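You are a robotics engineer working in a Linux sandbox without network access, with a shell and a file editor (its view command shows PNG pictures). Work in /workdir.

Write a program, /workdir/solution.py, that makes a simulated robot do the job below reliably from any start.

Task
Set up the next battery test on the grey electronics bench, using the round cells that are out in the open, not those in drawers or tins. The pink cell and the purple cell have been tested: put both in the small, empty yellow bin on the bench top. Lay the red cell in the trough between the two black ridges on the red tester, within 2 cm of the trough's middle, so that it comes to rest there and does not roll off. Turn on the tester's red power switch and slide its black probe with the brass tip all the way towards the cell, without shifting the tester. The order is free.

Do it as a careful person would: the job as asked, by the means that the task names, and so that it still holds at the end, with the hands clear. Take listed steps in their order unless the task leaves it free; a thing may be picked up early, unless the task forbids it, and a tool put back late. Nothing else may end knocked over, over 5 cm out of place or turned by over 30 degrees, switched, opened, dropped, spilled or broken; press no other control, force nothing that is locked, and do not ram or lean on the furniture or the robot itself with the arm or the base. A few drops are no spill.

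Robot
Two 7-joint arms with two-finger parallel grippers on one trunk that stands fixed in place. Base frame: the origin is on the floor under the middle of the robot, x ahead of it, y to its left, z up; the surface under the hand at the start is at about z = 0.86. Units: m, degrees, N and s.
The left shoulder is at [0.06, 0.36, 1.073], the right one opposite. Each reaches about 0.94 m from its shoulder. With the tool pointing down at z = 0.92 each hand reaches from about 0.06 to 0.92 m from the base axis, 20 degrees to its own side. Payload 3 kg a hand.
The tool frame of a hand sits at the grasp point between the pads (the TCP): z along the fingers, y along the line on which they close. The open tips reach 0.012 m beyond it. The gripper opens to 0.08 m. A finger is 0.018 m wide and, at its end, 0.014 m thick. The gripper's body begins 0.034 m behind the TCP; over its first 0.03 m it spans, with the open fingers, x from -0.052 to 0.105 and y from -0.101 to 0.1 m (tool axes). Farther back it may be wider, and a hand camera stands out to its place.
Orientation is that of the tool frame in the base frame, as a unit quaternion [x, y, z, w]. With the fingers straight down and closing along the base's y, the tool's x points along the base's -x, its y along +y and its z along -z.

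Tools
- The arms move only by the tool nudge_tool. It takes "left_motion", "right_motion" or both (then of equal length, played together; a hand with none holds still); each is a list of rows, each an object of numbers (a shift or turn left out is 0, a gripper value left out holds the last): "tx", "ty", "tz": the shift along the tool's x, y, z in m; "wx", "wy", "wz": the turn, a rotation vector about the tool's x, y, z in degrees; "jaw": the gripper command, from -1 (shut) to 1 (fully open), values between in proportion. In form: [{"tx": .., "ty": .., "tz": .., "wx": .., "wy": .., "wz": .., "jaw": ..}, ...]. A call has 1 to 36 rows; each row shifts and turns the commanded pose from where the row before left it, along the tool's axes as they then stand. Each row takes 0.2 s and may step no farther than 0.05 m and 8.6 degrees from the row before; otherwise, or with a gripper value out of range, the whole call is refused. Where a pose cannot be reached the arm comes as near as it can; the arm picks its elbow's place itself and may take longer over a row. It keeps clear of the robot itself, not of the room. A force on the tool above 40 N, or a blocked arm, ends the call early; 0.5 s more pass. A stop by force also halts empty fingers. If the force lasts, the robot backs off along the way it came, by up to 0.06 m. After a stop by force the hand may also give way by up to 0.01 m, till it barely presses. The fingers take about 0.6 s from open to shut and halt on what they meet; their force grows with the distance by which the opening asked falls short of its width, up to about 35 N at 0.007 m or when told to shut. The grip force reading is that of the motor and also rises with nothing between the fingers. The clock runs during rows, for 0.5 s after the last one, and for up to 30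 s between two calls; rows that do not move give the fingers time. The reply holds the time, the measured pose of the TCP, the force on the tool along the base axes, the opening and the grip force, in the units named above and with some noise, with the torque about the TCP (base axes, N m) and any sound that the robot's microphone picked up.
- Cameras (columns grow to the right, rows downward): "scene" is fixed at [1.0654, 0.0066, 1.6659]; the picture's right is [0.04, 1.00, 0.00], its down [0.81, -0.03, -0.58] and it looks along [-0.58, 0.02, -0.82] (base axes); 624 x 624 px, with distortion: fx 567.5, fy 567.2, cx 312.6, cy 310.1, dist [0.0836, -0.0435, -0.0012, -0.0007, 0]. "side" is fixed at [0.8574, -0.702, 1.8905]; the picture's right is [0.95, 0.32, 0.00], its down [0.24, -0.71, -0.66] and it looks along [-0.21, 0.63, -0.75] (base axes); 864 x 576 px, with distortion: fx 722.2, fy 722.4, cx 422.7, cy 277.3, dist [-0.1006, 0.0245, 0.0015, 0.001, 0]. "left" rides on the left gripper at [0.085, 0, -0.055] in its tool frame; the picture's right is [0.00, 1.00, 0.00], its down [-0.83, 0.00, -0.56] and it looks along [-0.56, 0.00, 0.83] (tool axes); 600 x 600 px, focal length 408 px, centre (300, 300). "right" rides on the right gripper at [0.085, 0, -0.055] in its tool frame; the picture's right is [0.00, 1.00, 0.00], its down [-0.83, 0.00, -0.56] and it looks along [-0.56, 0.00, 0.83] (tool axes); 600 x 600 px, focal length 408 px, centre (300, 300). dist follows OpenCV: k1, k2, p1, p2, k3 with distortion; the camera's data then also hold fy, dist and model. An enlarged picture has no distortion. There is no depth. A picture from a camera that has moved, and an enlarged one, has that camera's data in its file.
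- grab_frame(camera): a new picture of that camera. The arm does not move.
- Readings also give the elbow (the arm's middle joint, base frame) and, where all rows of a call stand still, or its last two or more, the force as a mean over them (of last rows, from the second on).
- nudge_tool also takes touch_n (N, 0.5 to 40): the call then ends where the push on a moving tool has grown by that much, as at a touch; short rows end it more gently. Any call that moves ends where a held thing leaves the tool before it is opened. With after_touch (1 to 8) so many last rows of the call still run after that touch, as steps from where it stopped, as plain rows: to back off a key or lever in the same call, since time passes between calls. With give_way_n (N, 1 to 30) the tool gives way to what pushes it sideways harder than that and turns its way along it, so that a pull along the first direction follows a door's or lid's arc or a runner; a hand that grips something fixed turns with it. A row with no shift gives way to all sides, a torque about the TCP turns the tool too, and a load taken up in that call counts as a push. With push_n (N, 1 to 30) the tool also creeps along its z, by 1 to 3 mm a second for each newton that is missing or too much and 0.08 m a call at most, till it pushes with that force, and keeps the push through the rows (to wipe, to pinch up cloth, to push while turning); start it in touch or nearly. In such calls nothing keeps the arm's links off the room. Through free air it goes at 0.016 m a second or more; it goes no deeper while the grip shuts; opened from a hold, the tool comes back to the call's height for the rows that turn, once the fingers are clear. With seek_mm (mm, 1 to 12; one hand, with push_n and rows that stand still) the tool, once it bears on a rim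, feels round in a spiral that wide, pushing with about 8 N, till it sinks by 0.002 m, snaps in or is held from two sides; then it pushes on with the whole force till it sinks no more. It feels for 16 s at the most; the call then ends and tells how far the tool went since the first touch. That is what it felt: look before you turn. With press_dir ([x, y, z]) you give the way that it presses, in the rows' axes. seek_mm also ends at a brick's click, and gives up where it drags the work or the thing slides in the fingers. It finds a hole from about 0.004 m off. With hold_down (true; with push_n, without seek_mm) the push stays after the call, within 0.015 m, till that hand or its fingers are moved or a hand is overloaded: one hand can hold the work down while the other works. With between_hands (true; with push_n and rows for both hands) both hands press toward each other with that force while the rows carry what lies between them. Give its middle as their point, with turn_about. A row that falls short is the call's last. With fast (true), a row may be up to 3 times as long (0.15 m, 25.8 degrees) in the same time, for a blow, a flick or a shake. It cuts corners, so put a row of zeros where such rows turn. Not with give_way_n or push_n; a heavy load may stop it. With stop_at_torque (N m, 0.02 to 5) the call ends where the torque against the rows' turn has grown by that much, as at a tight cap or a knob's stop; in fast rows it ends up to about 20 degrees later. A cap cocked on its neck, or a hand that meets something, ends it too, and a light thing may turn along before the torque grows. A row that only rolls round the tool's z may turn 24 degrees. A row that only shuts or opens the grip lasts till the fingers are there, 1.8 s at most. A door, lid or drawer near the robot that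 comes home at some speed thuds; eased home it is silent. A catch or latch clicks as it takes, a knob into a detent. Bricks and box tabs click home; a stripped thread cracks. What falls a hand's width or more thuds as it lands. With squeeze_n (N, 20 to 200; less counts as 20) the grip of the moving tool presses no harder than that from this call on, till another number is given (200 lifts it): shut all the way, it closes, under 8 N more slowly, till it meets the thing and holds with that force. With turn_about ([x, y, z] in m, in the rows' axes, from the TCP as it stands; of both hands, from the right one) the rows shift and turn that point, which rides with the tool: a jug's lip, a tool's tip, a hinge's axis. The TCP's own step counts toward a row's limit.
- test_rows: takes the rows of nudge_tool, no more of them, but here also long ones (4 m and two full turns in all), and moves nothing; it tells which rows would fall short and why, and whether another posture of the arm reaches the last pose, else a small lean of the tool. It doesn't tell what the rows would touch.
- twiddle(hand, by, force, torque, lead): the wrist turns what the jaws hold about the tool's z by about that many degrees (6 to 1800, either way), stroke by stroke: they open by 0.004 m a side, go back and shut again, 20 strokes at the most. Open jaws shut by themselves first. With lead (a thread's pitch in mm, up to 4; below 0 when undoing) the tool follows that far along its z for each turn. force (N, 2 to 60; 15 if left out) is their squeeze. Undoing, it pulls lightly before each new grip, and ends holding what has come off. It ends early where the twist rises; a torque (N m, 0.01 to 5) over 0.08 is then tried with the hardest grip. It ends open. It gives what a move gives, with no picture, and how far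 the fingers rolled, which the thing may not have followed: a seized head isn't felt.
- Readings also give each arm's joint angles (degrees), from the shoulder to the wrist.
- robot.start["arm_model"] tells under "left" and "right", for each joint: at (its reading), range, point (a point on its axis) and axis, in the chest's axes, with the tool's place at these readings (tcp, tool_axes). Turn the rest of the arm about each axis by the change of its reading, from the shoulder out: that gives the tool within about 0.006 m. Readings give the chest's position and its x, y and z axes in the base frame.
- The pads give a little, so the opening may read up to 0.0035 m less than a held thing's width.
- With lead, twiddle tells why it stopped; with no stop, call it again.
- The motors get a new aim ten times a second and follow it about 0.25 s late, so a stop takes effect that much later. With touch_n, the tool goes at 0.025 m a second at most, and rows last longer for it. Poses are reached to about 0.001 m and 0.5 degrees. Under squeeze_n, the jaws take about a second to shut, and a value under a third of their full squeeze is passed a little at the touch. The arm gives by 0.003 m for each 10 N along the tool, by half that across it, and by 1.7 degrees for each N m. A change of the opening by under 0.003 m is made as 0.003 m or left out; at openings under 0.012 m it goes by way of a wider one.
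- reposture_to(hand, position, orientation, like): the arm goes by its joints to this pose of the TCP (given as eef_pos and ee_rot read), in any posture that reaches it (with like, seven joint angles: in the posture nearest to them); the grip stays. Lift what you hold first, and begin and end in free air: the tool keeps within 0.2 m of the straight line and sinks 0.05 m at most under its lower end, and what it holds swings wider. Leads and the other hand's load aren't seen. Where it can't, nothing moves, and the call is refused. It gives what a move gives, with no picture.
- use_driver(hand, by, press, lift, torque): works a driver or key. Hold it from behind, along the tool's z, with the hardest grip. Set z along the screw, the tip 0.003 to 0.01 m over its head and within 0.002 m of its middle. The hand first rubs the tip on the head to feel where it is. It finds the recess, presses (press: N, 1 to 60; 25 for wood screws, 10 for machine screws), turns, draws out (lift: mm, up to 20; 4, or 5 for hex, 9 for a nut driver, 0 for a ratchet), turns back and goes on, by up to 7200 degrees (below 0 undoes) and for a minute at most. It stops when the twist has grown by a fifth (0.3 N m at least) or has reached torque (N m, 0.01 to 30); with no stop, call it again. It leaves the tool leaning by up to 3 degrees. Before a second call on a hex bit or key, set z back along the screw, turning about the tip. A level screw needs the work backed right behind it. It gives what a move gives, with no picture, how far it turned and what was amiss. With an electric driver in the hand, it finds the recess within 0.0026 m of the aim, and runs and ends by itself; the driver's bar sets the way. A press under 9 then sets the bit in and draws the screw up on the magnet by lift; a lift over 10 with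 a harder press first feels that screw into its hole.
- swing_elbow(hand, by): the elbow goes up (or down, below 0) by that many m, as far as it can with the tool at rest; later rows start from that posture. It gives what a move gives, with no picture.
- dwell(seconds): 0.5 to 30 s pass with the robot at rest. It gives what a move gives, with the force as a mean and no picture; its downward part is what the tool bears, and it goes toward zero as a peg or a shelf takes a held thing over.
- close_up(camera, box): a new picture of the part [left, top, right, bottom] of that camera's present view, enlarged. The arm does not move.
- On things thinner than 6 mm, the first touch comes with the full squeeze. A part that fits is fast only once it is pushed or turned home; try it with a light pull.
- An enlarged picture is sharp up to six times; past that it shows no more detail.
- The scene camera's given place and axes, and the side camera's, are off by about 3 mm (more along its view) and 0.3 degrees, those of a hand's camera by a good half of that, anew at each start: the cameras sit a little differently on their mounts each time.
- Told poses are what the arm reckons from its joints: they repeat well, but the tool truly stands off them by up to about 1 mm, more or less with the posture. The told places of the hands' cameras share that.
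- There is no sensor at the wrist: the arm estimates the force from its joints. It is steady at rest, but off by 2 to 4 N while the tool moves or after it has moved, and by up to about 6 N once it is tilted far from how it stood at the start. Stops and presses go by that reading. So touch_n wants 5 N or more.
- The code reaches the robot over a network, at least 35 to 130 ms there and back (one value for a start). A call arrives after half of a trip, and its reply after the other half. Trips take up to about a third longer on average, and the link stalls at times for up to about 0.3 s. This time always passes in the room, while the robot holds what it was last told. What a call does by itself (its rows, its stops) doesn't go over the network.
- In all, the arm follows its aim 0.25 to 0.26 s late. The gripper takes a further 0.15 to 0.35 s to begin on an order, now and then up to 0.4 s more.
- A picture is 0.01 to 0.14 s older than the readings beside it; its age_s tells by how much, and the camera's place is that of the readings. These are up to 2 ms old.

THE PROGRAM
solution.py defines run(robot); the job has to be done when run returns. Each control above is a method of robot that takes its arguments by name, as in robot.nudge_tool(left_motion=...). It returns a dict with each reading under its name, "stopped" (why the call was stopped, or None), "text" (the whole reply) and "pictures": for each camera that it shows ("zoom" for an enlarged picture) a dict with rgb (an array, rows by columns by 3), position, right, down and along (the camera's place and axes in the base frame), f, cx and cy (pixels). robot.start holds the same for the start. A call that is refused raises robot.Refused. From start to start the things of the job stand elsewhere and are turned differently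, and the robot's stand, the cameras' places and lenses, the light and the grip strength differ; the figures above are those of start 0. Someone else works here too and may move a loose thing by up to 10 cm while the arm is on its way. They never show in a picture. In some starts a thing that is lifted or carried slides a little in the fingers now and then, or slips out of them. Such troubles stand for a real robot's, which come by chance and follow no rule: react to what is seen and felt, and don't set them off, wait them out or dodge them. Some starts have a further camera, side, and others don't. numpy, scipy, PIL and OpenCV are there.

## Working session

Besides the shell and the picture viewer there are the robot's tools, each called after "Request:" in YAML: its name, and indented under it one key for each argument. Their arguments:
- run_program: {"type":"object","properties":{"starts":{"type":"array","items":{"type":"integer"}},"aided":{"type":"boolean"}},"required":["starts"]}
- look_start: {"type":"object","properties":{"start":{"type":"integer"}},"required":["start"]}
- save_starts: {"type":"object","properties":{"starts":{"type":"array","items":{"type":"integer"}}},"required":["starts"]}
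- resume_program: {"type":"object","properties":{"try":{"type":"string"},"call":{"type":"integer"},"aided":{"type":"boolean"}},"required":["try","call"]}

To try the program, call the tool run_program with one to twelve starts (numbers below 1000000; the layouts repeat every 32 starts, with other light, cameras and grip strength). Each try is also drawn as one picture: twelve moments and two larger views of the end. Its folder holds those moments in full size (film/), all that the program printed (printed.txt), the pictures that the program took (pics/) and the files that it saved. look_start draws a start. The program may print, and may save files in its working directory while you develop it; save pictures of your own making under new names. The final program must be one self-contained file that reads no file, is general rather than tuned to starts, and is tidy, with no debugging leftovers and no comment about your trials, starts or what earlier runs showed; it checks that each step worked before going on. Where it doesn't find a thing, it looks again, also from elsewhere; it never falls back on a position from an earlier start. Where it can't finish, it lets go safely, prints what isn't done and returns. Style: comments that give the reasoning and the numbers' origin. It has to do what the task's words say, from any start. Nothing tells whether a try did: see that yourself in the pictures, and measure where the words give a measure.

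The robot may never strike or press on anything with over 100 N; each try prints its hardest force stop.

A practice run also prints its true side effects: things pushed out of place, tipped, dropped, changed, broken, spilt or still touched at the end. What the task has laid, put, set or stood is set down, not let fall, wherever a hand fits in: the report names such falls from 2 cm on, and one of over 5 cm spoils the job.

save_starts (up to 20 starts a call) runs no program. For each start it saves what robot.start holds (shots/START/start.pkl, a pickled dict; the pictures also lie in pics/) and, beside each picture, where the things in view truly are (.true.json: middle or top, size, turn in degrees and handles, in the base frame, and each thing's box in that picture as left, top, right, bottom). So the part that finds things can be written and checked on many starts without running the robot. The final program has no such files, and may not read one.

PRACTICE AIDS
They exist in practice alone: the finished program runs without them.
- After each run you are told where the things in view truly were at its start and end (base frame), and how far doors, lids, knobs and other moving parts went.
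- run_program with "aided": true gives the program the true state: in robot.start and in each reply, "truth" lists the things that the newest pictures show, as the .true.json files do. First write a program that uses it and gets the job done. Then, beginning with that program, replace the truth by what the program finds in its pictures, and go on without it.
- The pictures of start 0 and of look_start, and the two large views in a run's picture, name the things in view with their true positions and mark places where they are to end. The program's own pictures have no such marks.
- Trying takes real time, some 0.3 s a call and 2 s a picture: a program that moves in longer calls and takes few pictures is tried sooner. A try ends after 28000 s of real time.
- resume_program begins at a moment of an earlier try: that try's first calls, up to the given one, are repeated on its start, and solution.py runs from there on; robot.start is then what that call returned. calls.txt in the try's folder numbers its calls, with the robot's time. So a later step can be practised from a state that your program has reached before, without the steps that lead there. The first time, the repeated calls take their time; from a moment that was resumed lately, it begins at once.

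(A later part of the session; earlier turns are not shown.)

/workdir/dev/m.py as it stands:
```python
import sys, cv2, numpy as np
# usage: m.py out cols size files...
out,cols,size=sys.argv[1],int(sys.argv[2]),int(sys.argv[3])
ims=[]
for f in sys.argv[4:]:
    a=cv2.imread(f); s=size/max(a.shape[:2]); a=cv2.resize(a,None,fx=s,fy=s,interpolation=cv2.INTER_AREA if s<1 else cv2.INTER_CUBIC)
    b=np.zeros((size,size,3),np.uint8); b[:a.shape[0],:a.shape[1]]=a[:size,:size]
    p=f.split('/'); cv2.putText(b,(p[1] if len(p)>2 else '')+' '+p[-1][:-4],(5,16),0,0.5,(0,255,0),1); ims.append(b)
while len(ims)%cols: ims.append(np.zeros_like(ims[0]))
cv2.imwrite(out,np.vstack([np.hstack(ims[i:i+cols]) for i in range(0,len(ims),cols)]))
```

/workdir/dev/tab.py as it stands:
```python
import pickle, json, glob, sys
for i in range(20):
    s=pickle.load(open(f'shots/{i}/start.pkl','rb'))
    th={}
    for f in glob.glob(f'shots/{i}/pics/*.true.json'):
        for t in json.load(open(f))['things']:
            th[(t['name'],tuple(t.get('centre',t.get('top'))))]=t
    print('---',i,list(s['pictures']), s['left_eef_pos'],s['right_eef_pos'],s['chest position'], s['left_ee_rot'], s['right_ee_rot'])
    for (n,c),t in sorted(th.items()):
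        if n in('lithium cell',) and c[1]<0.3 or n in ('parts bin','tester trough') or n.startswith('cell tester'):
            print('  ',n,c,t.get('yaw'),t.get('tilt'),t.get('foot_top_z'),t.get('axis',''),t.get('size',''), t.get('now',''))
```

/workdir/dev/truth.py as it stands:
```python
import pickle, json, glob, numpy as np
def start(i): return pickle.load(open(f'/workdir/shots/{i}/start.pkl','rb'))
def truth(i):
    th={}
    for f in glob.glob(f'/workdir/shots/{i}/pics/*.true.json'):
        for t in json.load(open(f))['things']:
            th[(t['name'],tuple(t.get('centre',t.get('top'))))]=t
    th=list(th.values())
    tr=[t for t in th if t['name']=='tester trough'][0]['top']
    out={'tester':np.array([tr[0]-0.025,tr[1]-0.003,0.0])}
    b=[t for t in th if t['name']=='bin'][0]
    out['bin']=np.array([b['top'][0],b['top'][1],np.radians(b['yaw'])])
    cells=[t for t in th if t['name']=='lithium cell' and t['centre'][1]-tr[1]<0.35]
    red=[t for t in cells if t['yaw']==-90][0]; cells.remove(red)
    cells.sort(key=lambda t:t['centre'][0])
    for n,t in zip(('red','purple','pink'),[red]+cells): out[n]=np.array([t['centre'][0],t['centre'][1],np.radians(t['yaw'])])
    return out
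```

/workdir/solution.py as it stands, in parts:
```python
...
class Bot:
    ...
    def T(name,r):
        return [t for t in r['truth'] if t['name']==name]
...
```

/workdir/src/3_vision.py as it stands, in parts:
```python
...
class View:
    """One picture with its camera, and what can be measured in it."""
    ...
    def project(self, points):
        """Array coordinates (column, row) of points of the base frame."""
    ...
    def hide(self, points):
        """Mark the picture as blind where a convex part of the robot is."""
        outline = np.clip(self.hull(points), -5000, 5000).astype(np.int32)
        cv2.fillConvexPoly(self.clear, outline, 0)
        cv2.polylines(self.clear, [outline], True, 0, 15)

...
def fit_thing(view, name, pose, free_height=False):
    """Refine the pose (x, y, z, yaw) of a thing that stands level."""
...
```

View /workdir/start0/pics/000_side.png

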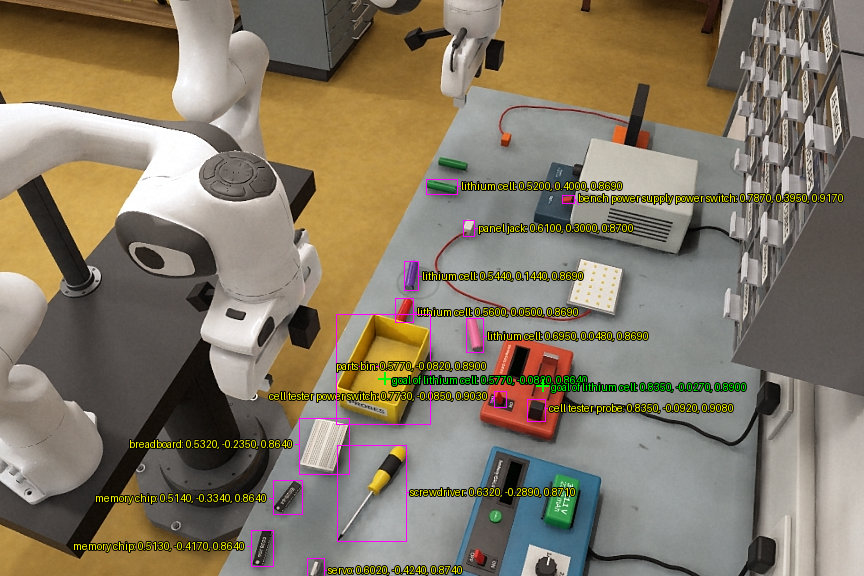

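```bash
cd /workdir && ls runs/*/pics | head -100; cat runs/005_start0/printed.txt | cut -c1-400; python3 dev/tab.py 2>/dev/null | head -30
```

```text
runs/002_start0/pics:
000_left.json
000_left.png
000_right.json
000_right.png
000_scene.json
000_scene.png
000_side.json
000_side.png
003_right.json
003_right.png
006_right.json
006_right.png
007_zoom.json
007_zoom.png
008_zoom.json
008_zoom.png
009_zoom.json
009_zoom.png
011_right.json
011_right.png
013_right.json
013_right.png
014_zoom.json
014_zoom.png
017_right.json
017_right.png
018_side.json
018_side.png
019_scene.json
019_scene.png
020_left.json
020_left.png

runs/003_start0/pics:
000_left.json
000_left.png
000_right.json
000_right.png
000_scene.json
000_scene.png
000_side.json
000_side.png
005_zoom.json
005_zoom.png
008_zoom.json
008_zoom.png
012_zoom.json
012_zoom.png
013_zoom.json
013_zoom.png
016_zoom.json
016_zoom.png
020_right.json
020_right.png
021_zoom.json
021_zoom.png
024_right.json
024_right.png
025_zoom.json
025_zoom.png
029_right.json
029_right.png
030_zoom.json
030_zoom.png
033_right.json
033_right.png
034_zoom.json
034_zoom.png

runs/004_start0/pics:
000_left.json
000_left.png
000_right.json
000_right.png
000_scene.json
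000_scene.png
000_side.json
000_side.png
006_right.json
006_right.png
008_right.json
008_right.png
010_right.json
010_right.png
013_right.json
013_right.png
015_right.json
015_right.png
017_right.json
017_right.png
019_right.json
019_right.png
022_right.json
022_right.png
024_right.json
024_right.png
026_right.json
026_right.png
028_right.json
go right [ 0.69 -0.15  1.03] err [0.0002 0.0005 0.0003] 0.14 None [-0.4, 0.9, -0.2] [7.7, 18.2, 7.7, 103.4, 20.5, 51.5, -87.7] []
go left [0.7834 0.0593 0.9861] err [0.0002 0.0004 0.0007] 0.29 None [3.1, 0.7, 0.2] [3.0, 39.9, 21.4, 82.9, 15.1, 40.3, -85.5] []
go left [0.8134 0.0393 0.9101] err [-0.0005 -0.     -0.0015] 0.43 None [3.3, 1.1, -0.3] [6.7, 53.5, 19.8, 70.8, 12.4, 39.4, -85.3] []
time_s: 10.3
left_eef_pos: [0.8129, 0.0394, 0.9075]
left_ee_rot: [0.701, 0.663, -0.099, 0.242]
left_ft_force: [-1.0, 1.7, 21.1]
left_mean force: [-0.37, 1.78, 17.54]
left_still pressing with: 22
left_wrist_torque: [-0.18, 0.43, -0.19]
left_opening: 0.0
left_grasp_force: 27.3
left_joint angles: [6.6, 53.7, 20.0, 70.9, 12.4, 38.7, -85.6]
left_elbow: [0.3551, 0.298, 1.1981]
right_eef_pos: [0.6891, -0.1497, 1.0304]
right_ee_rot: [0.699, -0.693, -0.099, -0.146]
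right_ft_force: [-1.8, 2.3, -0.5]
right_mean force: [-1.8, 2.27, -0.5]
right_wrist_torque: [-0.11, -0.19, 0.02]
right_opening: 0.0
right_grasp_force: 27.2
right_joint angles: [7.8, 18.1, 7.7, 103.6, 20.5, 51.3, -87.6]
right_elbow: [0.2328, -0.3249, 1.3481]
left joints allow a turn about the tool's z of: [140.0, -220.0]
chest position: [-0.0006, 0.0, 1.073]
chest axes: [[1.0, 0.0, 0.0007], [0.0, 1.0, 0.0], [-0.0007, 0.0, 1.0]]
[0.81339459 0.03933597 0.90613383]
held [0.6891, -0.1497, 1.0304] [-1.8, 2.3, -0.5] [-1.0, 1.7, 21.1] None [('power', -0.0, [0.773, -0.085, 0.903], None), ('probe', 0.0, [0.835, -0.092, 0.907], None), ('', None, [0.81, -0.03, 0.886], -90.0)]
go right [ 0.7487 -0.0891  0.9682] err [ 0.0003 -0.0006  0.0007] 0.3 None [-1.0, 0.8, -1.2] [11.8, 35.2, 8.1, 86.9, 17.1, 49.3, -82.8] []
go right [ 0.7487 -0.0891  0.9182] err [ 0.0004 -0.0001 -0.0005] 0.5 None [1.2, 0.0, -0.7] [11.5, 39.5, 8.8, 87.5, 17.4, 45.0, -84.8] []
switch 0 [0.7491, -0.0886, 0.9173] [2.4, -0.2, -1.7] [-1.2, 1.7, 21.5] None [('power', -0.0, [0.773, -0.085, 0.903], None), ('probe', 0.0, [0.835, -0.092, 0.907], None), ('', None, [0.81, -0.03, 0.886], -90.0)]
switch 4 [0.7514, -0.0889, 0.9189] [-1.8, -0.2, -2.0] [-0.9, 1.8, 21.3] None [('power', 0.4, [0.773, -0.085, 0.903], None), ('probe', -0.0, [0.835, -0.092, 0.907], None), ('', None, [0.81, -0.03, 0.886], -90.0)]
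switch 7 [0.7554, -0.0889, 0.9205] [-4.7, 1.5, 1.6] [-0.3, 1.6, 21.2] None [('power', 11.1, [0.775, -0.085, 0.903], None), ('probe', 0.0, [0.835, -0.092, 0.907], None), ('', None, [0.81, -0.03, 0.886], -90.0)]
switch 10 [0.7592, -0.0883, 0.9186] [-4.5, 2.0, 2.5] [-0.3, 1.6, 21.1] None [('power', 20.6, [0.777, -0.085, 0.904], None), ('probe', 0.0, [0.835, -0.092, 0.907], None), ('', None, [0.81, -0.03, 0.886], -90.0)]
switch 13 [0.7609, -0.0883, 0.9187] [-5.0, 2.7, 3.6] [-0.1, 1.4, 21.0] None [('power', 25.2, [0.778, -0.085, 0.904], None), ('probe', 0.0, [0.835, -0.092, 0.907], None), ('', None, [0.81, -0.03, 0.886], -90.0)]
switch 16 [0.7645, -0.0882, 0.9187] [-6.4, 4.0, 3.9] [-0.1, 1.5, 20.9] None [('power', 37.4, [0.781, -0.085, 0.904], None), ('probe', 0.0, [0.835, -0.092, 0.907], None), ('', None, [0.81, -0.03, 0.886], -90.0)]
switch 18 [0.7671, -0.0884, 0.9185] [-6.2, 5.1, 5.1] [-0.2, 1.4, 21.0] None [('power', 50.0, [0.783, -0.085, 0.903], None), ('probe', 0.0, [0.835, -0.092, 0.907], None), ('', None, [0.81, -0.03, 0.886], -90.0)]
switch 20 [0.7674, -0.0884, 0.9186] [-8.3, 6.1, 5.9] [0.0, 1.4, 21.0] None [('power', 50.0, [0.783, -0.085, 0.903], None), ('probe', 0.0, [0.835, -0.092, 0.907], None), ('', None, [0.81, -0.03, 0.886], -90.0)]
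switch 22 [0.769, -0.0884, 0.9175] [-14.6, 4.4, 7.8] [0.5, 1.0, 20.6] None [('power', 50.0, [0.783, -0.085, 0.903], None), ('probe', 0.0, [0.835, -0.092, 0.907], None), ('', None, [0.81, -0.03, 0.886], -90.0)]
go right [ 0.7587 -0.0891  0.9182] err [ 0.0049 -0.0052 -0.0038] 0.36 None [0.4, 2.0, 0.7] [11.1, 41.7, 8.6, 84.3, 17.0, 45.6, -84.5] []
go right [ 0.7487 -0.0891  0.9682] err [-0.0009  0.0008 -0.0003] 0.36 None [1.3, 1.1, -1.2] [11.3, 35.1, 9.0, 87.4, 16.5, 48.7, -82.2] []
off [0.7478, -0.0883, 0.9679] [1.3, 1.1, -1.2] [-0.4, 1.5, 21.2] None [('power', 50.0, [0.783, -0.085, 0.903], None), ('probe', 0.0, [0.835, -0.092, 0.907], None), ('', None, [0.81, -0.03, 0.886], -90.0)]
go right [ 0.8237 -0.1155  0.9592] err [0.0012 0.0006 0.0008] 0.4 None [0.1, 2.4, -0.4] [9.5, 45.0, 8.4, 74.1, 14.5, 44.1, -86.9] []
go right [ 0.8337 -0.1155  0.9192] err [-0.0002 -0.0005 -0.    ] 0.29 None [0.7, 0.8, -0.2] [10.6, 49.6, 6.9, 72.2, 16.2, 41.1, -89.0] []
probe 0 [0.833, -0.1155, 0.9191] [0.8, 0.3, 0.2] [-1.0, 1.7, 21.4] None [('power', 50.0, [0.783, -0.085, 0.903], None), ('probe', 0.0, [0.835, -0.092, 0.907], None), ('', None, [0.81, -0.03, 0.886], -90.0)]
probe 5 [0.8342, -0.1104, 0.9185] [-0.1, 2.0, -1.0] [-1.1, 1.9, 21.3] None [('power', 50.0, [0.783, -0.085, 0.903], None), ('probe', 0.0026, [0.835, -0.089, 0.907], None), ('', None, [0.81, -0.03, 0.886], -90.0)]
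probe 10 [0.8337, -0.1062, 0.9197] [0.1, -1.9, -0.8] [-1.0, 1.9, 21.5] None [('power', 50.0, [0.783, -0.085, 0.903], None), ('probe', 0.0067, [0.835, -0.085, 0.907], None), ('', None, [0.81, -0.03, 0.886], -90.0)]
probe 15 [0.8332, -0.1004, 0.9193] [-1.2, -0.9, -0.1] [-1.1, 1.9, 21.4] None [('power', 50.0, [0.783, -0.085, 0.903], None), ('probe', 0.0126, [0.835, -0.079, 0.907], None), ('', None, [0.81, -0.03, 0.886], -90.0)]
probe 20 [0.8346, -0.0955, 0.9191] [0.2, 0.7, -0.1] [-1.0, 1.5, 21.5] None [('power', 50.0, [0.783, -0.085, 0.903], None), ('probe', 0.0174, [0.835, -0.074, 0.907], None), ('', None, [0.81, -0.03, 0.886], -90.0)]
probe 23 [0.8337, -0.0929, 0.9196] [-0.2, 0.5, -0.8] [-0.9, 1.4, 21.3] None [('power', 50.0, [0.783, -0.085, 0.903], None), ('probe', 0.02, [0.835, -0.072, 0.907], None), ('', None, [0.81, -0.03, 0.886], -90.0)]
probe 25 [0.8337, -0.0927, 0.9187] [-1.3, -2.4, -4.1] [-1.2, 1.8, 21.4] None [('power', 50.0, [0.783, -0.085, 0.903], None), ('probe', 0.02, [0.835, -0.072, 0.907], None), ('', None, [0.81, -0.03, 0.886], -90.0)]
probe 27 [0.8355, -0.0927, 0.9194] [-0.1, -8.5, -2.5] [-1.2, 2.0, 21.4] None [('power', 50.0, [0.783, -0.085, 0.903], None), ('probe', 0.02, [0.835, -0.072, 0.907], None), ('', None, [0.81, -0.03, 0.886], -90.0)]
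go right [ 0.8337 -0.1055  0.9192] err [-0.0016  0.0067 -0.    ] 0.57 None [-0.1, 1.0, -1.9] [11.4, 50.3, 7.5, 71.2, 15.9, 41.0, -87.8] []
go right [ 0.7937 -0.1455  0.9792] err [-0.0005 -0.0005  0.0007] 0.25 None [-0.7, 2.0, 0.6] [7.0, 35.6, 8.7, 87.0, 17.6, 41.0, -91.0] []
off [0.7932, -0.146, 0.9799] [-0.7, 2.0, 0.6] [-2.0, 2.4, 23.1] None [('power', 50.0, [0.783, -0.085, 0.903], None), ('probe', 0.02, [0.835, -0.072, 0.907], None), ('', None, [0.81, -0.03, 0.886], -90.0)]
go left [0.8134 0.0393 0.9161] err [-0.0002  0.0002 -0.0085] 0.3 None [-1.1, 1.0, 10.5] [6.6, 53.7, 20.0, 70.7, 12.2, 39.1, -85.3] []
go left [0.7734 0.0693 0.9861] err [ 0.0002 -0.0013 -0.007 ] 0.08 None [2.5, 0.5, -0.3] [1.0, 38.4, 22.9, 86.9, 15.0, 38.6, -86.4] []
off [0.7939, -0.1453, 0.9789] [0.0, -0.2, -1.3] [2.5, 0.5, -0.3] None [('power', 50.0, [0.783, -0.085, 0.903], None), ('probe', 0.02, [0.835, -0.072, 0.908], None), ('', None, [0.81, -0.03, 0.886], -90.0)]
--- 0 ['scene', 'right', 'left', 'side'] [0.5951, 0.2966, 1.2073] [0.5241, -0.2722, 1.1687] [-0.0, -0.0, 1.0729] [0.0, 1.0, 0.0, 0.001] [0.001, 1.0, 0.0, 0.0]
   cell tester power switch (0.773, -0.085, 0.903) None None None [0.0, 1.0, 0.0]  -0.0
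   cell tester probe (0.835, -0.092, 0.908) None None None [0.0, 1.0, 0.0]  0.0
   lithium cell (0.544, 0.144, 0.869) 101.0 0 [0.86, 0.878]  [0.065, 0.018, 0.018] 
   lithium cell (0.56, 0.05, 0.869) -90.0 0 [0.86, 0.878]  [0.065, 0.018, 0.018] 
   lithium cell (0.695, 0.048, 0.869) 116.0 154 [0.857, 0.882]  [0.065, 0.018, 0.018] 
   parts bin (0.577, -0.082, 0.89) 0.0 0 [0.86, 0.92]  [0.105, 0.16, 0.06] 
   tester trough (0.835, -0.027, 0.89) -90.0 None None  [0.08, 0.024] 
--- 1 ['scene', 'right', 'left', 'side'] [0.5482, 0.1869, 1.1891] [0.5802, -0.2813, 1.2188] [-0.0001, 0.0001, 1.0732] [0.0, 1.0, 0.0, 0.0] [0.0, 1.0, 0.0, 0.0]
   cell tester power switch (0.823, -0.135, 0.903) None None None [0.0, 1.0, 0.0]  -0.0
   cell tester probe (0.885, -0.141, 0.908) None None None [0.0, 1.0, 0.0]  0.0
   lithium cell (0.61, 0.1, 0.869) -180.0 0 [0.86, 0.878]  [0.065, 0.018, 0.018] 
   lithium cell (0.62, -0.018, 0.869) -90.0 0 [0.86, 0.878]  [0.065, 0.018, 0.018] 
   lithium cell (0.724, 0.046, 0.869) 28.0 0 [0.86, 0.878]  [0.065, 0.018, 0.018] 
   parts bin (0.59, -0.15, 0.89) -180.0 0 [0.86, 0.92]  [0.105, 0.16, 0.06] 
   tester trough (0.885, -0.077, 0.89) -90.0 None None  [0.08, 0.024] 
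--- 2 ['scene', 'right', 'left', 'side'] [0.5701, 0.2218, 1.1657] [0.5177, -0.2817, 1.1875] [0.0002, -0.0001, 1.073] [-0.001, 1.0, 0.002, -0.001] [0.0, 1.0, 0.0, 0.0]
   cell tester power switch (0.773, -0.085, 0.903) None None None [0.0, 1.0, 0.0]  -0.0
   cell tester probe (0.835, -0.091, 0.908) None None None [0.0, 1.0, 0.0]  0.0
   lithium cell (0.558, 0.133, 0.869) 147.0 0 [0.86, 0.878]  [0.065, 0.018, 0.018] 
   lithium cell (0.56, 0.05, 0.869) -90.0 0 [0.86, 0.878]  [0.065, 0.018, 0.018] 
   lithium cell (0.701, 0.116, 0.869) 1.0 0 [0.86, 0.878]  [0.065, 0.018, 0.018] 
   tester trough (0.835, -0.027, 0.89) -90.0 None None  [0.08, 0.024] 
--- 3 ['scene', 'right', 'left', 'side'] [0.5353, 0.2407, 1.2328] [0.543, -0.2921, 1.149] [0.0, -0.0, 1.0729] [0.0, 1.0, 0.0, 0.0] [0.0, 1.0, 0.0, 0.0]
   cell tester power switch (0.773, -0.085, 0.903) None None None [0.0, 1.0, 0.0]  -0.0
   cell tester probe (0.835, -0.091, 0.908) None None None [0.0, 1.0, 0.0]  0.0
   lithium cell (0.556, 0.039, 0.869) -90.0 0 [0.86, 0.878]  [0.065, 0.018, 0.018] 
   lithium cell (0.557, 0.123, 0.869) -13.0 0 [0.86, 0.878]  [0.065, 0.018, 0.018] 
   lithium cell (0.697, 0.101, 0.869) 152.0 0 [0.86, 0.878]  [0.065, 0.018, 0.018] 
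   parts bin (0.54, -0.1, 0.89) -180.0 0 [0.86, 0.92]  [0.105, 0.16, 0.06] 
```

```bash
cd /workdir && python3 dev/m.py dev/a.png 3 600 shots/0/pics/000_left.png shots/0/pics/000_right.png shots/5/pics/000_left.png shots/7/pics/000_right.png shots/12/pics/000_left.png shots/17/pics/000_right.png; ls shots/0/pics; cat shots/0/pics/000_left.json; ls runs/004_start0/pics runs/004_start2/pics | tr '\n' ' '
```

```text
000_left.json
000_left.png
000_left.true.json
000_right.json
000_right.png
000_right.true.json
000_scene.json
000_scene.png
000_scene.true.json
000_side.json
000_side.png
000_side.true.json
{"position": [0.5113, 0.2958, 1.2617], "right": [-0.0007, 1.0, 0.0005], "down": [0.8265, 0.0002, 0.5631], "along": [0.5631, 0.0008, -0.8265], "f": 408.3, "cx": 300.0, "cy": 300.0, "age_s": 0.121}runs/004_start0/pics: 000_left.json 000_left.png 000_right.json 000_right.png 000_scene.json 000_scene.png 000_side.json 000_side.png 006_right.json 006_right.png 008_right.json 008_right.png 010_right.json 010_right.png 013_right.json 013_right.png 015_right.json 015_right.png 017_right.json 017_right.png 019_right.json 019_right.png 022_right.json 022_right.png 024_right.json 024_right.png 026_right.json 026_right.png 028_right.json 028_right.png 031_right.json 031_right.png 033_right.json 033_right.png 035_right.json 035_right.png 038_right.json 038_right.png 039_right.json 039_right.png 044_right.json 044_right.png 046_right.json 046_right.png 048_right.json 048_right.png 051_right.json 051_right.png 053_right.json 053_right.png 055_right.json 055_right.png 057_right.json 057_right.png 060_right.json 060_right.png 062_right.json 062_right.png 064_right.json 064_right.png 066_right.json 066_right.png 069_right.json 069_right.png 071_right.json 071_right.png  runs/004_start2/pics: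 000_left.json 000_left.png 000_right.json 000_right.png 000_scene.json 000_scene.png 000_side.json 000_side.png 006_right.json 006_right.png 008_right.json 008_right.png 010_right.json 010_right.png 012_right.json 012_right.png 015_right.json 015_right.png 017_right.json 017_right.png 019_right.json 019_right.png 021_right.json 021_right.png 023_right.json 023_right.png 026_right.json 026_right.png 028_right.json 028_right.png 030_right.json 030_right.png 032_right.json 032_right.png 034_right.json 034_right.png 038_right.json 038_right.png 039_right.json 039_right.png 043_right.json 043_right.png 046_right.json 046_right.png 048_right.json 048_right.png 050_right.json 050_right.png 052_right.json 052_right.png 054_right.json 054_right.png 057_right.json 057_right.png 059_right.json 059_right.png 061_right.json 061_right.png 063_right.json 063_right.png 066_right.json 066_right.png 068_right.json 068_right.png 070_right.json 070_right.png 
```

View /workdir/dev/a.png

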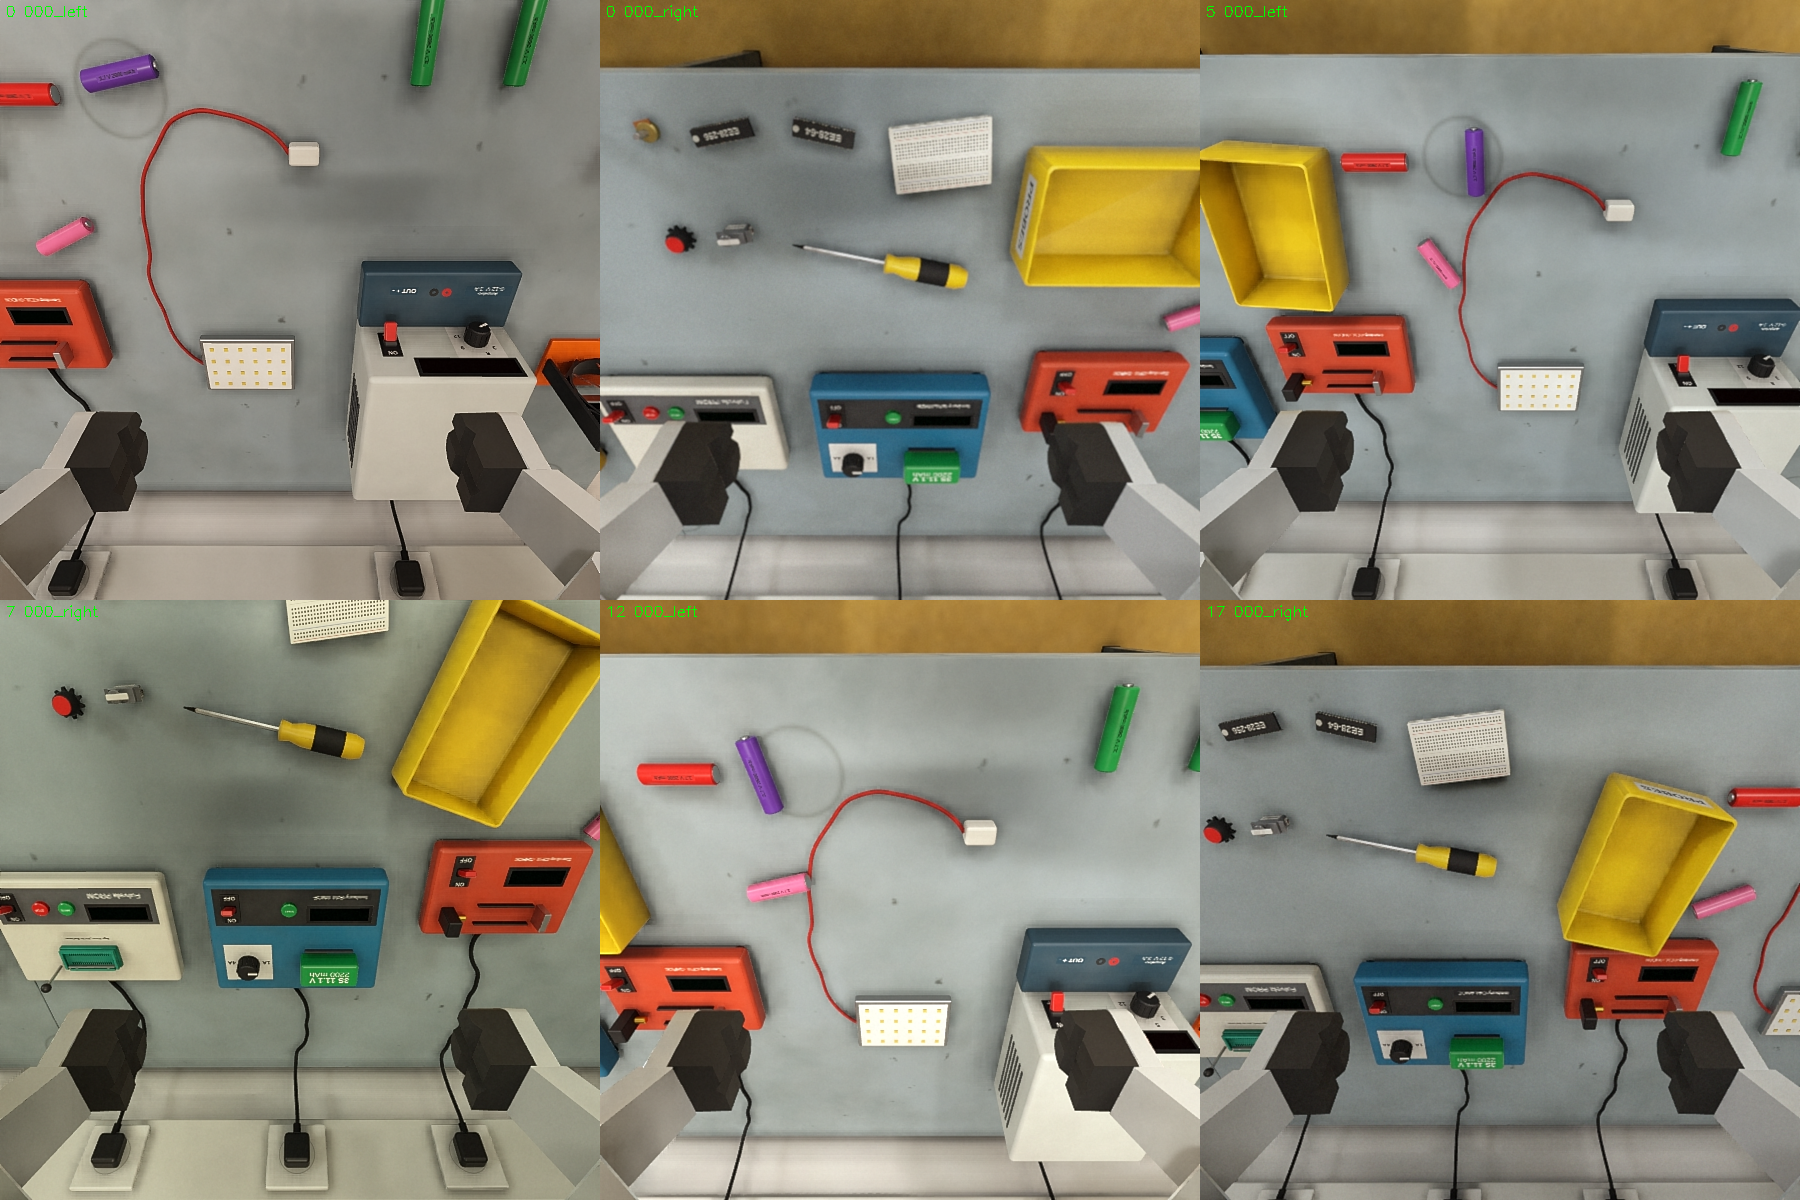

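```bash
cd /workdir && cat > dev/t_pad.py <<'E'
import sys; sys.path.insert(0,'/workdir/dev')
from truth import *
import cv2
# align left pads of all starts and average
def g(c):
    a=c['rgb'].astype(np.float32).mean(2); return a/np.median(a[500:560,10:60])
ims=[start(i)['pictures'][h] for i in range(20) for h in('left','right')]
G=[g(c) for c in ims]
def match(ref,a,box):
    x0,y0,x1,y1=box; t=ref[y0:y1,x0:x1]
    r=cv2.matchTemplate(a[y0-30:y1+30,x0-30:x1+30],t,cv2.TM_CCOEFF_NORMED); _,m,_,(x,y)=cv2.minMaxLoc(r)
    f=lambda u:(u[0]-u[2])/(2*(u[0]-2*u[1]+u[2]))
    return x-30+f(r[y,x-1:x+2]),y-30+f(r[y-1:y+2,x]),m
S=[]
for a in G:
    S.append(match(G[0],a,(55,440,125,505))+match(G[0][:,::-1],a[:,::-1].copy(),(55,440,125,505)))
S=np.array(S); print(S.round(1)); print(S.mean(0),S.std(0))
acc=[np.zeros((600,600),np.float32) for _ in range(2)]
for a,s in zip(G,S):
    for k,b in enumerate((a,a[:,::-1].copy())):
        d=s[3*k:3*k+2]-S.mean(0)[3*k:3*k+2]
        acc[k]+=cv2.warpAffine(b,np.float32([[1,0,-d[0]],[0,1,-d[1]]]),(600,600))/len(G)
out=[]
for a in acc:
    c=cv2.resize(a[400:540,40:160],None,fx=7,fy=7,interpolation=cv2.INTER_CUBIC)
    c=cv2.cvtColor(np.clip(c**0.7*190,0,255).astype(np.uint8),cv2.COLOR_GRAY2BGR)
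    for x in range(40,160,10): cv2.line(c,((x-40)*7,0),((x-40)*7,12),(0,0,255)); cv2.putText(c,str(x),((x-40)*7,24),0,0.4,(0,0,255))
    for y in range(400,540,10): cv2.line(c,(0,(y-400)*7),(12,(y-400)*7),(0,0,255)); cv2.putText(c,str(y),(14,(y-400)*7+4),0,0.4,(0,0,255))
    out.append(c)
cv2.imwrite('dev/a.png',np.hstack(out))
E
python3 dev/t_pad.py | tail -14
```

```text
 [  5.5  -4.9   1.   -5.1  -5.5   1. ]
 [-16.   11.5   1.   -6.2   9.3   1. ]
 [ -6.8  12.5   1.  -10.   10.5   1. ]
 [ -9.8   7.2   1.  -22.3   3.9   1. ]
 [  7.4   3.7   1.  -19.    3.2   1. ]
 [ -5.2  -9.1   0.9  10.5  -9.4   1. ]
 [ -4.    1.8   1.  -13.4   1.9   1. ]
 [ -0.1   1.4   1.  -16.1  -0.5   1. ]
 [  3.    3.1   1.  -20.2   1.3   1. ]
 [-15.5   7.    0.9 -12.9   6.9   1. ]
 [ -8.1  13.    1.  -14.7  13.3   1. ]
 [ -9.8   2.    1.   -1.5   1.6   1. ]]
[ -3.21996048   3.71959517   0.96535718 -10.52488877   2.7121294
   0.97221053] [7.84871318 6.07420296 0.01551864 7.62919415 6.1212249  0.01090351]
```

View /workdir/dev/a.png

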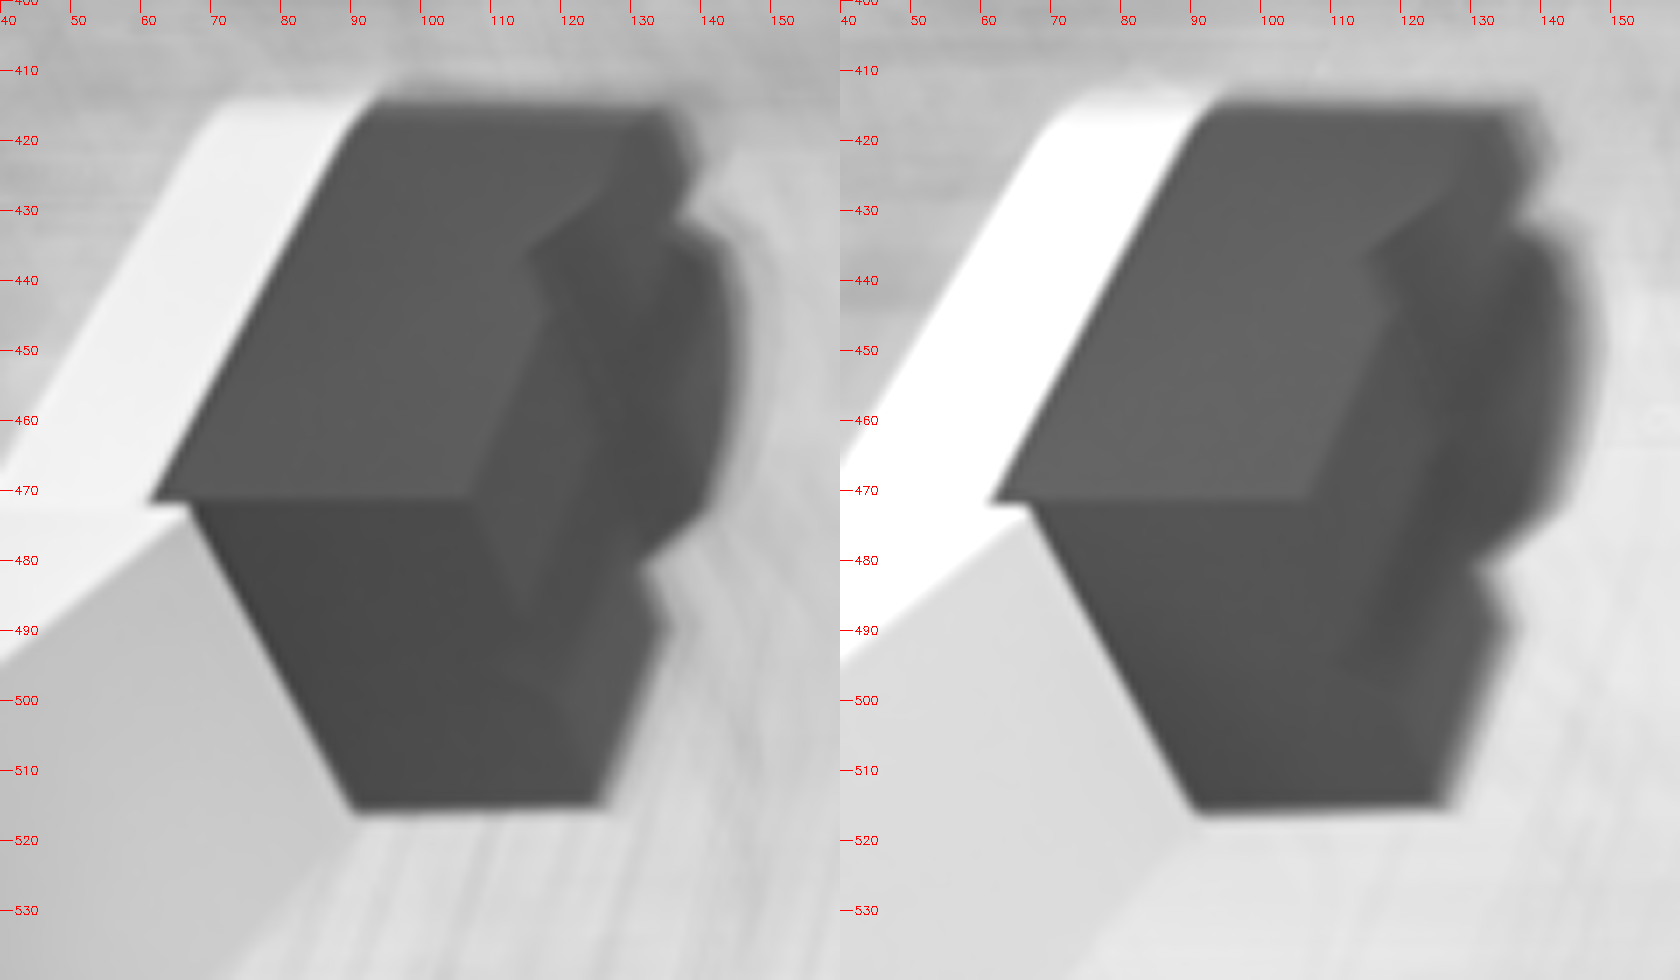

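```bash
cd /workdir && cat > dev/t_cal.py <<'E'
import sys,time; sys.path.insert(0,'/workdir/dev')
exec(''.join(open(f'/workdir/src/{n}.py').read() for n in('1_head','2_geom','3_vision')))
from truth import *
np.set_printoptions(precision=1,suppress=True,linewidth=200)
PX=[(93,414.5,9),(135,415,9),(139,423,6),(136,431,3),(144,436,0),(146,450,-4),(141,472,-9),(131,481,-9),(135.5,490,-9),(126,515.3,-9),(90,516,-9),(66,472,9),(61,472,9)]
# mean told camera in the tool frame
P=[];A=[];F=[]
for i in range(20):
    s=start(i)
    for h in('left','right'):
        c=s['pictures'][h]; R=Rotation.from_quat(s[h+'_ee_rot']).as_matrix()
        P.append((np.array(c['position'])-s[h+'_eef_pos'])@R); A.append(np.array([c[k] for k in('right','down','along')])@R); F.append((c['f'],c['cx'],c['cy'],s[h+'_opening']*1000))
P=np.array(P);A=np.array(A);F=np.array(F)
print(P.mean(0)*1000,P.std(0)*1000,(A.mean(0)*1000),A.std(0)*1000,F.mean(0),F.std(0))
o=P.mean(0);a=A.mean(0)
pad=[]
for u,v,x in PX:
    r=np.array([(u-300)/F[:,0].mean(),(v-300)/F[:,0].mean(),1])@a; p=o+r*(x/1000-o[0])/r[0]; pad.append(p)
print(np.array(pad)*1000)
E
python3 dev/t_cal.py
```

```text
[ 85.3  -0.1 -55.2] [0.9 0.6 0.7] [[   0.3 1000.    -0.2]
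 [-826.8    0.2 -562.6]
 [-562.6    0.3  826.8]] [[1.  0.  1. ]
 [0.6 0.8 0.9]
 [0.9 1.2 0.6]] [408.3 300.  300.   80. ] [0.  0.  0.  0.1]
[[  9.  -48.8   9. ]
 [  9.  -38.8   8.9]
 [  6.  -38.6   9. ]
 [  3.  -40.    9. ]
 [  0.  -39.    9.8]
 [ -4.  -38.9   8.7]
 [ -9.  -40.4   5.8]
 [ -9.  -42.1   3.4]
 [ -9.  -40.2   1. ]
 [ -9.  -40.3  -5.2]
 [ -9.  -48.6  -5.3]
 [  9.  -48.1  -5.8]
 [  9.  -49.1  -5.8]]
```

```bash
cd /workdir && cat > dev/t_cal2.py <<'E'
import sys,time; sys.path.insert(0,'/workdir/dev')
exec(''.join(open(f'/workdir/src/{n}.py').read() for n in('1_head','2_geom','3_vision')))
from truth import *
np.set_printoptions(precision=1,suppress=True,linewidth=200)
PAD = 0.001*np.array([(9, 48.8, 9), (9, 38.8, 9), (6, 38.6, 9), (3, 40, 9), (0, 39, 9.8), (-4, 38.9, 8.7),
   (-9, 40.4, 5.8), (-9, 42.1, 3.4), (-9, 40.2, 1), (-9, 40.3, -5.2), (-9, 48.6, -5.3), (9, 48.1, -5.8), (9, 49.1, -5.8)])
E={n:[] for n in ('tester','bin')+CELLS}; SH=[]
for i in range(20):
    s=start(i); T=truth(i)
    for h in('left','right'):
        c=s['pictures'][h]; R=Rotation.from_quat(s[h+'_ee_rot']).as_matrix(); p=np.array(s[h+'_eef_pos'])
        v=View(c)
        f=fit(v,'dark',lambda d:[(v.project(p+(PAD*(1,k,1)-d)@R.T),1,80) for k in(-1,1)],np.zeros(3),[0.0012]*3,(10,5,2.5,1.2))
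        SH.append(f.values)
        v=View(c,R@f.values)
        for k in(-1,1): v.hide(p+np.array([(x,k*y,z) for x in(-.009,.009) for y,z in((.04,.012),(.0545,.012),(.04,-.034),(.066,-.034))])@R.T)
        line=f'{i:2d} {h:5s} {f.values*1000} q{f.quality:.2f}'
        for n in E:
            t=T[n]; g=fit_thing(v,n,np.array([t[0],t[1],0.869 if n in CELLS else 0.86,t[2]]))
            if g.seen<0.85 or g.quality<0.5: line+=' |'+' '*26; continue
            e=(g.values[:2]-t[:2])*1000; da=np.degrees(g.values[3]-t[2]); E[n].append([*e,da,g.quality*10])
            line+=f' |{n[:3]} {e[0]:5.1f} {e[1]:5.1f} {da:5.1f} q{g.quality:.2f}'
        print(line)
print(np.mean(SH,0)*1000,np.std(SH,0)*1000)
for n,e in E.items(): print(n,len(e),np.median(e,0),np.std(e,0))
E
python3 dev/t_cal2.py
```

```text
 0 left  [ 3.6  1.5 -3. ] q0.58 |                           |                           |pin   0.3   2.4   0.2 q0.84 |pur   0.2   1.7  -0.2 q0.93 |                          
 0 right [1.6 1.5 1.9] q0.52 |                           |                           |                           |                           |                          
 1 left  [-1.5  2.6  2.3] q0.58 |                           |                           |pin  -2.1  -1.7  -0.4 q0.92 |pur  -0.7  -0.9  -0.1 q0.93 |red  -0.8   0.6   0.5 q0.93
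 1 right [2.4 0.2 0. ] q0.59 |tes   0.8   1.1  -0.3 q0.66 |bin   0.2  -0.0   0.0 q0.98 |pin  -2.1  -0.9  -0.9 q0.85 |                           |                          
 2 left  [-0.9  0.  -0.1] q0.55 |                           |                           |pin  -0.3   3.3  -0.4 q0.90 |pur   1.3   2.2   0.5 q0.94 |red   1.4   4.6   0.1 q0.90
 2 right [-0.5  0.7  0.6] q0.53 |                           |bin   1.5   1.5  -0.4 q0.89 |                           |                           |                          
 3 left  [-3.4  1.9  2.6] q0.58 |tes  -1.4  -0.5  -0.1 q0.60 |                           |pin  -3.0   1.5  -0.3 q0.86 |pur  -2.5   0.9  -0.1 q0.91 |red  -1.6   2.4   0.0 q0.91
 3 right [-1.4 -0.3  3. ] q0.55 |                           |                           |                           |                           |                          
 4 left  [-1.5 -1.8  0.2] q0.57 |                           |                           |pin  -0.5   4.2   0.4 q0.87 |pur   1.5   2.3   0.0 q0.89 |                          
 4 right [ 1.4 -0.4  0.6] q0.57 |tes   3.1   1.1  -0.2 q0.75 |bin   1.7   1.2  -0.1 q0.90 |pin   3.3   0.7   0.6 q0.86 |                           |                          
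 5 left  [-0.9 -0.5 -2.2] q0.60 |tes  -0.0   0.9   0.8 q0.73 |bin   0.7   0.6  -0.8 q0.81 |pin  -1.9  -0.0  -0.1 q0.92 |pur  -0.1   0.7   0.0 q0.94 |red  -0.2   2.0   0.3 q0.94
 5 right [ 2.   1.5 -0.3] q0.55 |tes  -2.3  -0.5   0.5 q0.68 |bin  -1.1  -0.6  -0.0 q0.95 |pin  -5.2  -2.9  -0.4 q0.87 |                           |red  -2.3  -1.7  -0.0 q0.81
 6 left  [ 2.8  0.  -1.3] q0.58 |                           |                           |pin  -2.8   1.1   0.0 q0.90 |pur  -1.5   1.4  -0.2 q0.91 |                          
 6 right [ 2.1 -0.9 -2.6] q0.56 |tes   1.4   1.0  -0.1 q0.77 |                           |                           |                           |                          
 7 left  [ 0.3 -1.6 -3.3] q0.60 |                           |                           |pin  -0.4   0.7   0.5 q0.78 |pur  -1.3   1.2   0.3 q0.91 |red  -0.3   2.1   0.4 q0.93
 7 right [-0.5  0.3 -0.7] q0.55 |tes  -0.4  -1.4  -0.0 q0.77 |                           |                           |                           |                          
 8 left  [ 1.6 -0.6 -4.4] q0.58 |                           |                           |pin  -0.4   0.5   1.6 q0.84 |pur   0.9   0.2  -0.2 q0.93 |red   1.0   1.8   0.4 q0.94
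 8 right [ 2.9  0.2 -1.3] q0.57 |tes   3.4   0.3  -0.1 q0.80 |bin   1.7   0.0  -0.2 q0.98 |pin   2.5   1.0  -0.5 q0.93 |                           |red   1.9   0.2  -0.3 q0.74
 9 left  [-1.5 -0.7 -1.5] q0.55 |                           |                           |pin   1.4   1.3   0.3 q0.84 |pur   1.7  -0.6   0.2 q0.92 |red   1.4   1.0   0.1 q0.92
 9 right [ 1.5 -0.3 -0.9] q0.54 |tes   2.1   1.2   0.0 q0.77 |                           |                           |                           |                          
10 left  [-2.  -0.6 -1.3] q0.54 |                           |                           |pin  -1.9  -0.6   0.0 q0.91 |pur   0.0  -0.6   0.4 q0.93 |red  -0.0   1.9   0.4 q0.92
10 right [-0.2 -0.9 -0.7] q0.48 |                           |bin   0.1  -1.2   0.3 q0.96 |pin  -3.1  -3.0   0.3 q0.89 |                           |red  -0.3  -3.8  -0.0 q0.89
11 left  [-2.  -0.9 -0.5] q0.53 |                           |                           |pin   1.1  -0.2   0.2 q0.92 |pur   0.1   0.1  -0.4 q0.93 |red   0.3   1.6  -0.0 q0.91
11 right [-0.4  1.1  3.6] q0.54 |tes  -0.0  -2.2   0.4 q0.76 |bin   0.5  -2.1  -0.2 q0.83 |pin   0.2  -5.1   0.6 q0.90 |                           |red  -0.0  -3.4   0.5 q0.88
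12 left  [ 1.9 -0.1 -2. ] q0.55 |                           |                           |pin   1.1   1.5  -1.1 q0.88 |pur   1.1   0.5   0.2 q0.92 |red   0.7   2.5   0.6 q0.91
12 right [ 1.  -0.4  3. ] q0.54 |                           |                           |                           |                           |                          
13 left  [ 1.7  1.4 -1.9] q0.61 |tes  -0.3   0.1   0.1 q0.66 |                           |pin  -1.0   1.1  -0.3 q0.86 |pur  -1.5   1.5   0.3 q0.91 |red  -0.8   2.4   0.1 q0.91
13 right [ 0.8 -1.1 -1.5] q0.61 |tes  -0.2   0.0   0.1 q0.76 |bin   0.1   0.0  -0.5 q0.98 |                           |                           |red  -0.8  -1.4   0.1 q0.92
14 left  [ 0.1  0.  -3.7] q0.58 |                           |                           |pin   0.9  -0.8   0.5 q0.92 |pur   0.2   0.3  -0.5 q0.92 |red   2.0   2.1  -0.1 q0.92
14 right [0.5 1.9 2.6] q0.49 |                           |bin   1.7   0.3   0.1 q0.96 |                           |                           |                          
15 left  [-0.1  0.4  0.3] q0.55 |tes   2.5   1.5   0.5 q0.56 |                           |pin   1.9   1.7   1.8 q0.88 |pur   1.6   0.2   0.3 q0.92 |red   1.4   2.2   1.0 q0.91
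15 right [-2.2 -0.7  2.7] q0.56 |tes   1.9  -1.8   0.1 q0.77 |                           |                           |                           |                          
16 left  [ 0.1 -0.5 -0.9] q0.58 |tes   1.1  -1.2  -0.1 q0.62 |                           |pin   0.2  -1.1   0.2 q0.90 |pur   1.0  -0.2  -0.2 q0.92 |red  -0.2   1.9   0.1 q0.91
16 right [ 1.8  2.7 -2.8] q0.59 |                           |                           |                           |                           |                          
17 left  [ 0.3 -1.6 -0.8] q0.58 |                           |                           |pin  -2.1   1.6  -0.4 q0.86 |pur  -2.0   0.4  -0.2 q0.90 |red  -2.1   2.3   0.3 q0.92
17 right [-0.4 -1.   0.6] q0.54 |tes   2.7  -0.0   0.1 q0.68 |bin   2.0  -0.2   0.4 q0.88 |pin   2.8  -1.1   0.0 q0.92 |                           |red   1.2  -2.3   0.0 q0.89
18 left  [ 1.1 -1.9 -0.2] q0.56 |                           |                           |pin   0.3   0.2  -0.5 q0.88 |pur  -0.1  -1.3  -0.0 q0.93 |red   0.6   0.0  -0.2 q0.93
18 right [-1.3  0.9  2.4] q0.60 |                           |                           |                           |                           |                          
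19 left  [2.  0.1 1.5] q0.57 |tes  -2.6   1.3  -0.1 q0.64 |                           |pin  -1.9   3.6   0.1 q0.82 |pur  -2.1   1.2  -0.3 q0.90 |red  -1.3   4.1  -0.0 q0.92
19 right [ 0.7  1.5 -0.1] q0.56 |tes   3.2   2.8  -0.2 q0.79 |bin   1.1   1.5   0.0 q0.97 |pin   3.2   2.5   0.2 q0.91 |                           |red   1.5   2.0   0.4 q0.92
[ 0.3  0.1 -0.2] [1.6 1.2 2. ]
tester 18 [ 0.9  0.2 -0.   7.4] [1.8 1.3 0.3 0.7]
bin 12 [ 0.9  0.  -0.1  9.5] [0.9 1.  0.3 0.6]
pink 28 [-0.3  0.7  0.1  8.8] [2.1 2.  0.6 0.4]
purple 20 [ 0.1  0.5 -0.1  9.2] [1.3 1.  0.3 0.1]
red 24 [-0.   1.9  0.1  9.1] [1.2 2.1 0.3 0.4]
```

```bash
cd /workdir && cat runs/003_start0/calls.txt | cut -c1-120 | head -50; python3 dev/m.py dev/a.png 4 480 runs/002_start0/pics/003_right.png runs/002_start0/pics/006_right.png runs/002_start0/pics/011_right.png runs/002_start0/pics/013_right.png runs/003_start0/pics/020_right.png runs/003_start0/pics/024_right.png runs/003_start0/pics/029_right.png runs/003_start0/pics/033_right.png
```

```text
1 1.8 s nudge_tool
2 4.9 s nudge_tool
3 6.0 s dwell
4 6.1 s close_up
5 8.2 s nudge_tool
6 9.3 s dwell
7 9.6 s close_up
8 13.1 s nudge_tool
9 14.2 s dwell
10 14.3 s close_up
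11 14.3 s close_up
12 16.3 s nudge_tool
13 17.4 s dwell
14 17.5 s close_up
15 19.3 s nudge_tool
16 20.4 s dwell
17 20.4 s grab_frame
18 20.5 s close_up
19 21.9 s nudge_tool
20 23.0 s dwell
21 23.1 s grab_frame
22 23.2 s close_up
23 24.4 s nudge_tool
24 25.4 s dwell
25 25.5 s grab_frame
26 25.6 s close_up
27 26.8 s nudge_tool
28 27.9 s dwell
29 27.9 s grab_frame
30 28.0 s close_up
```

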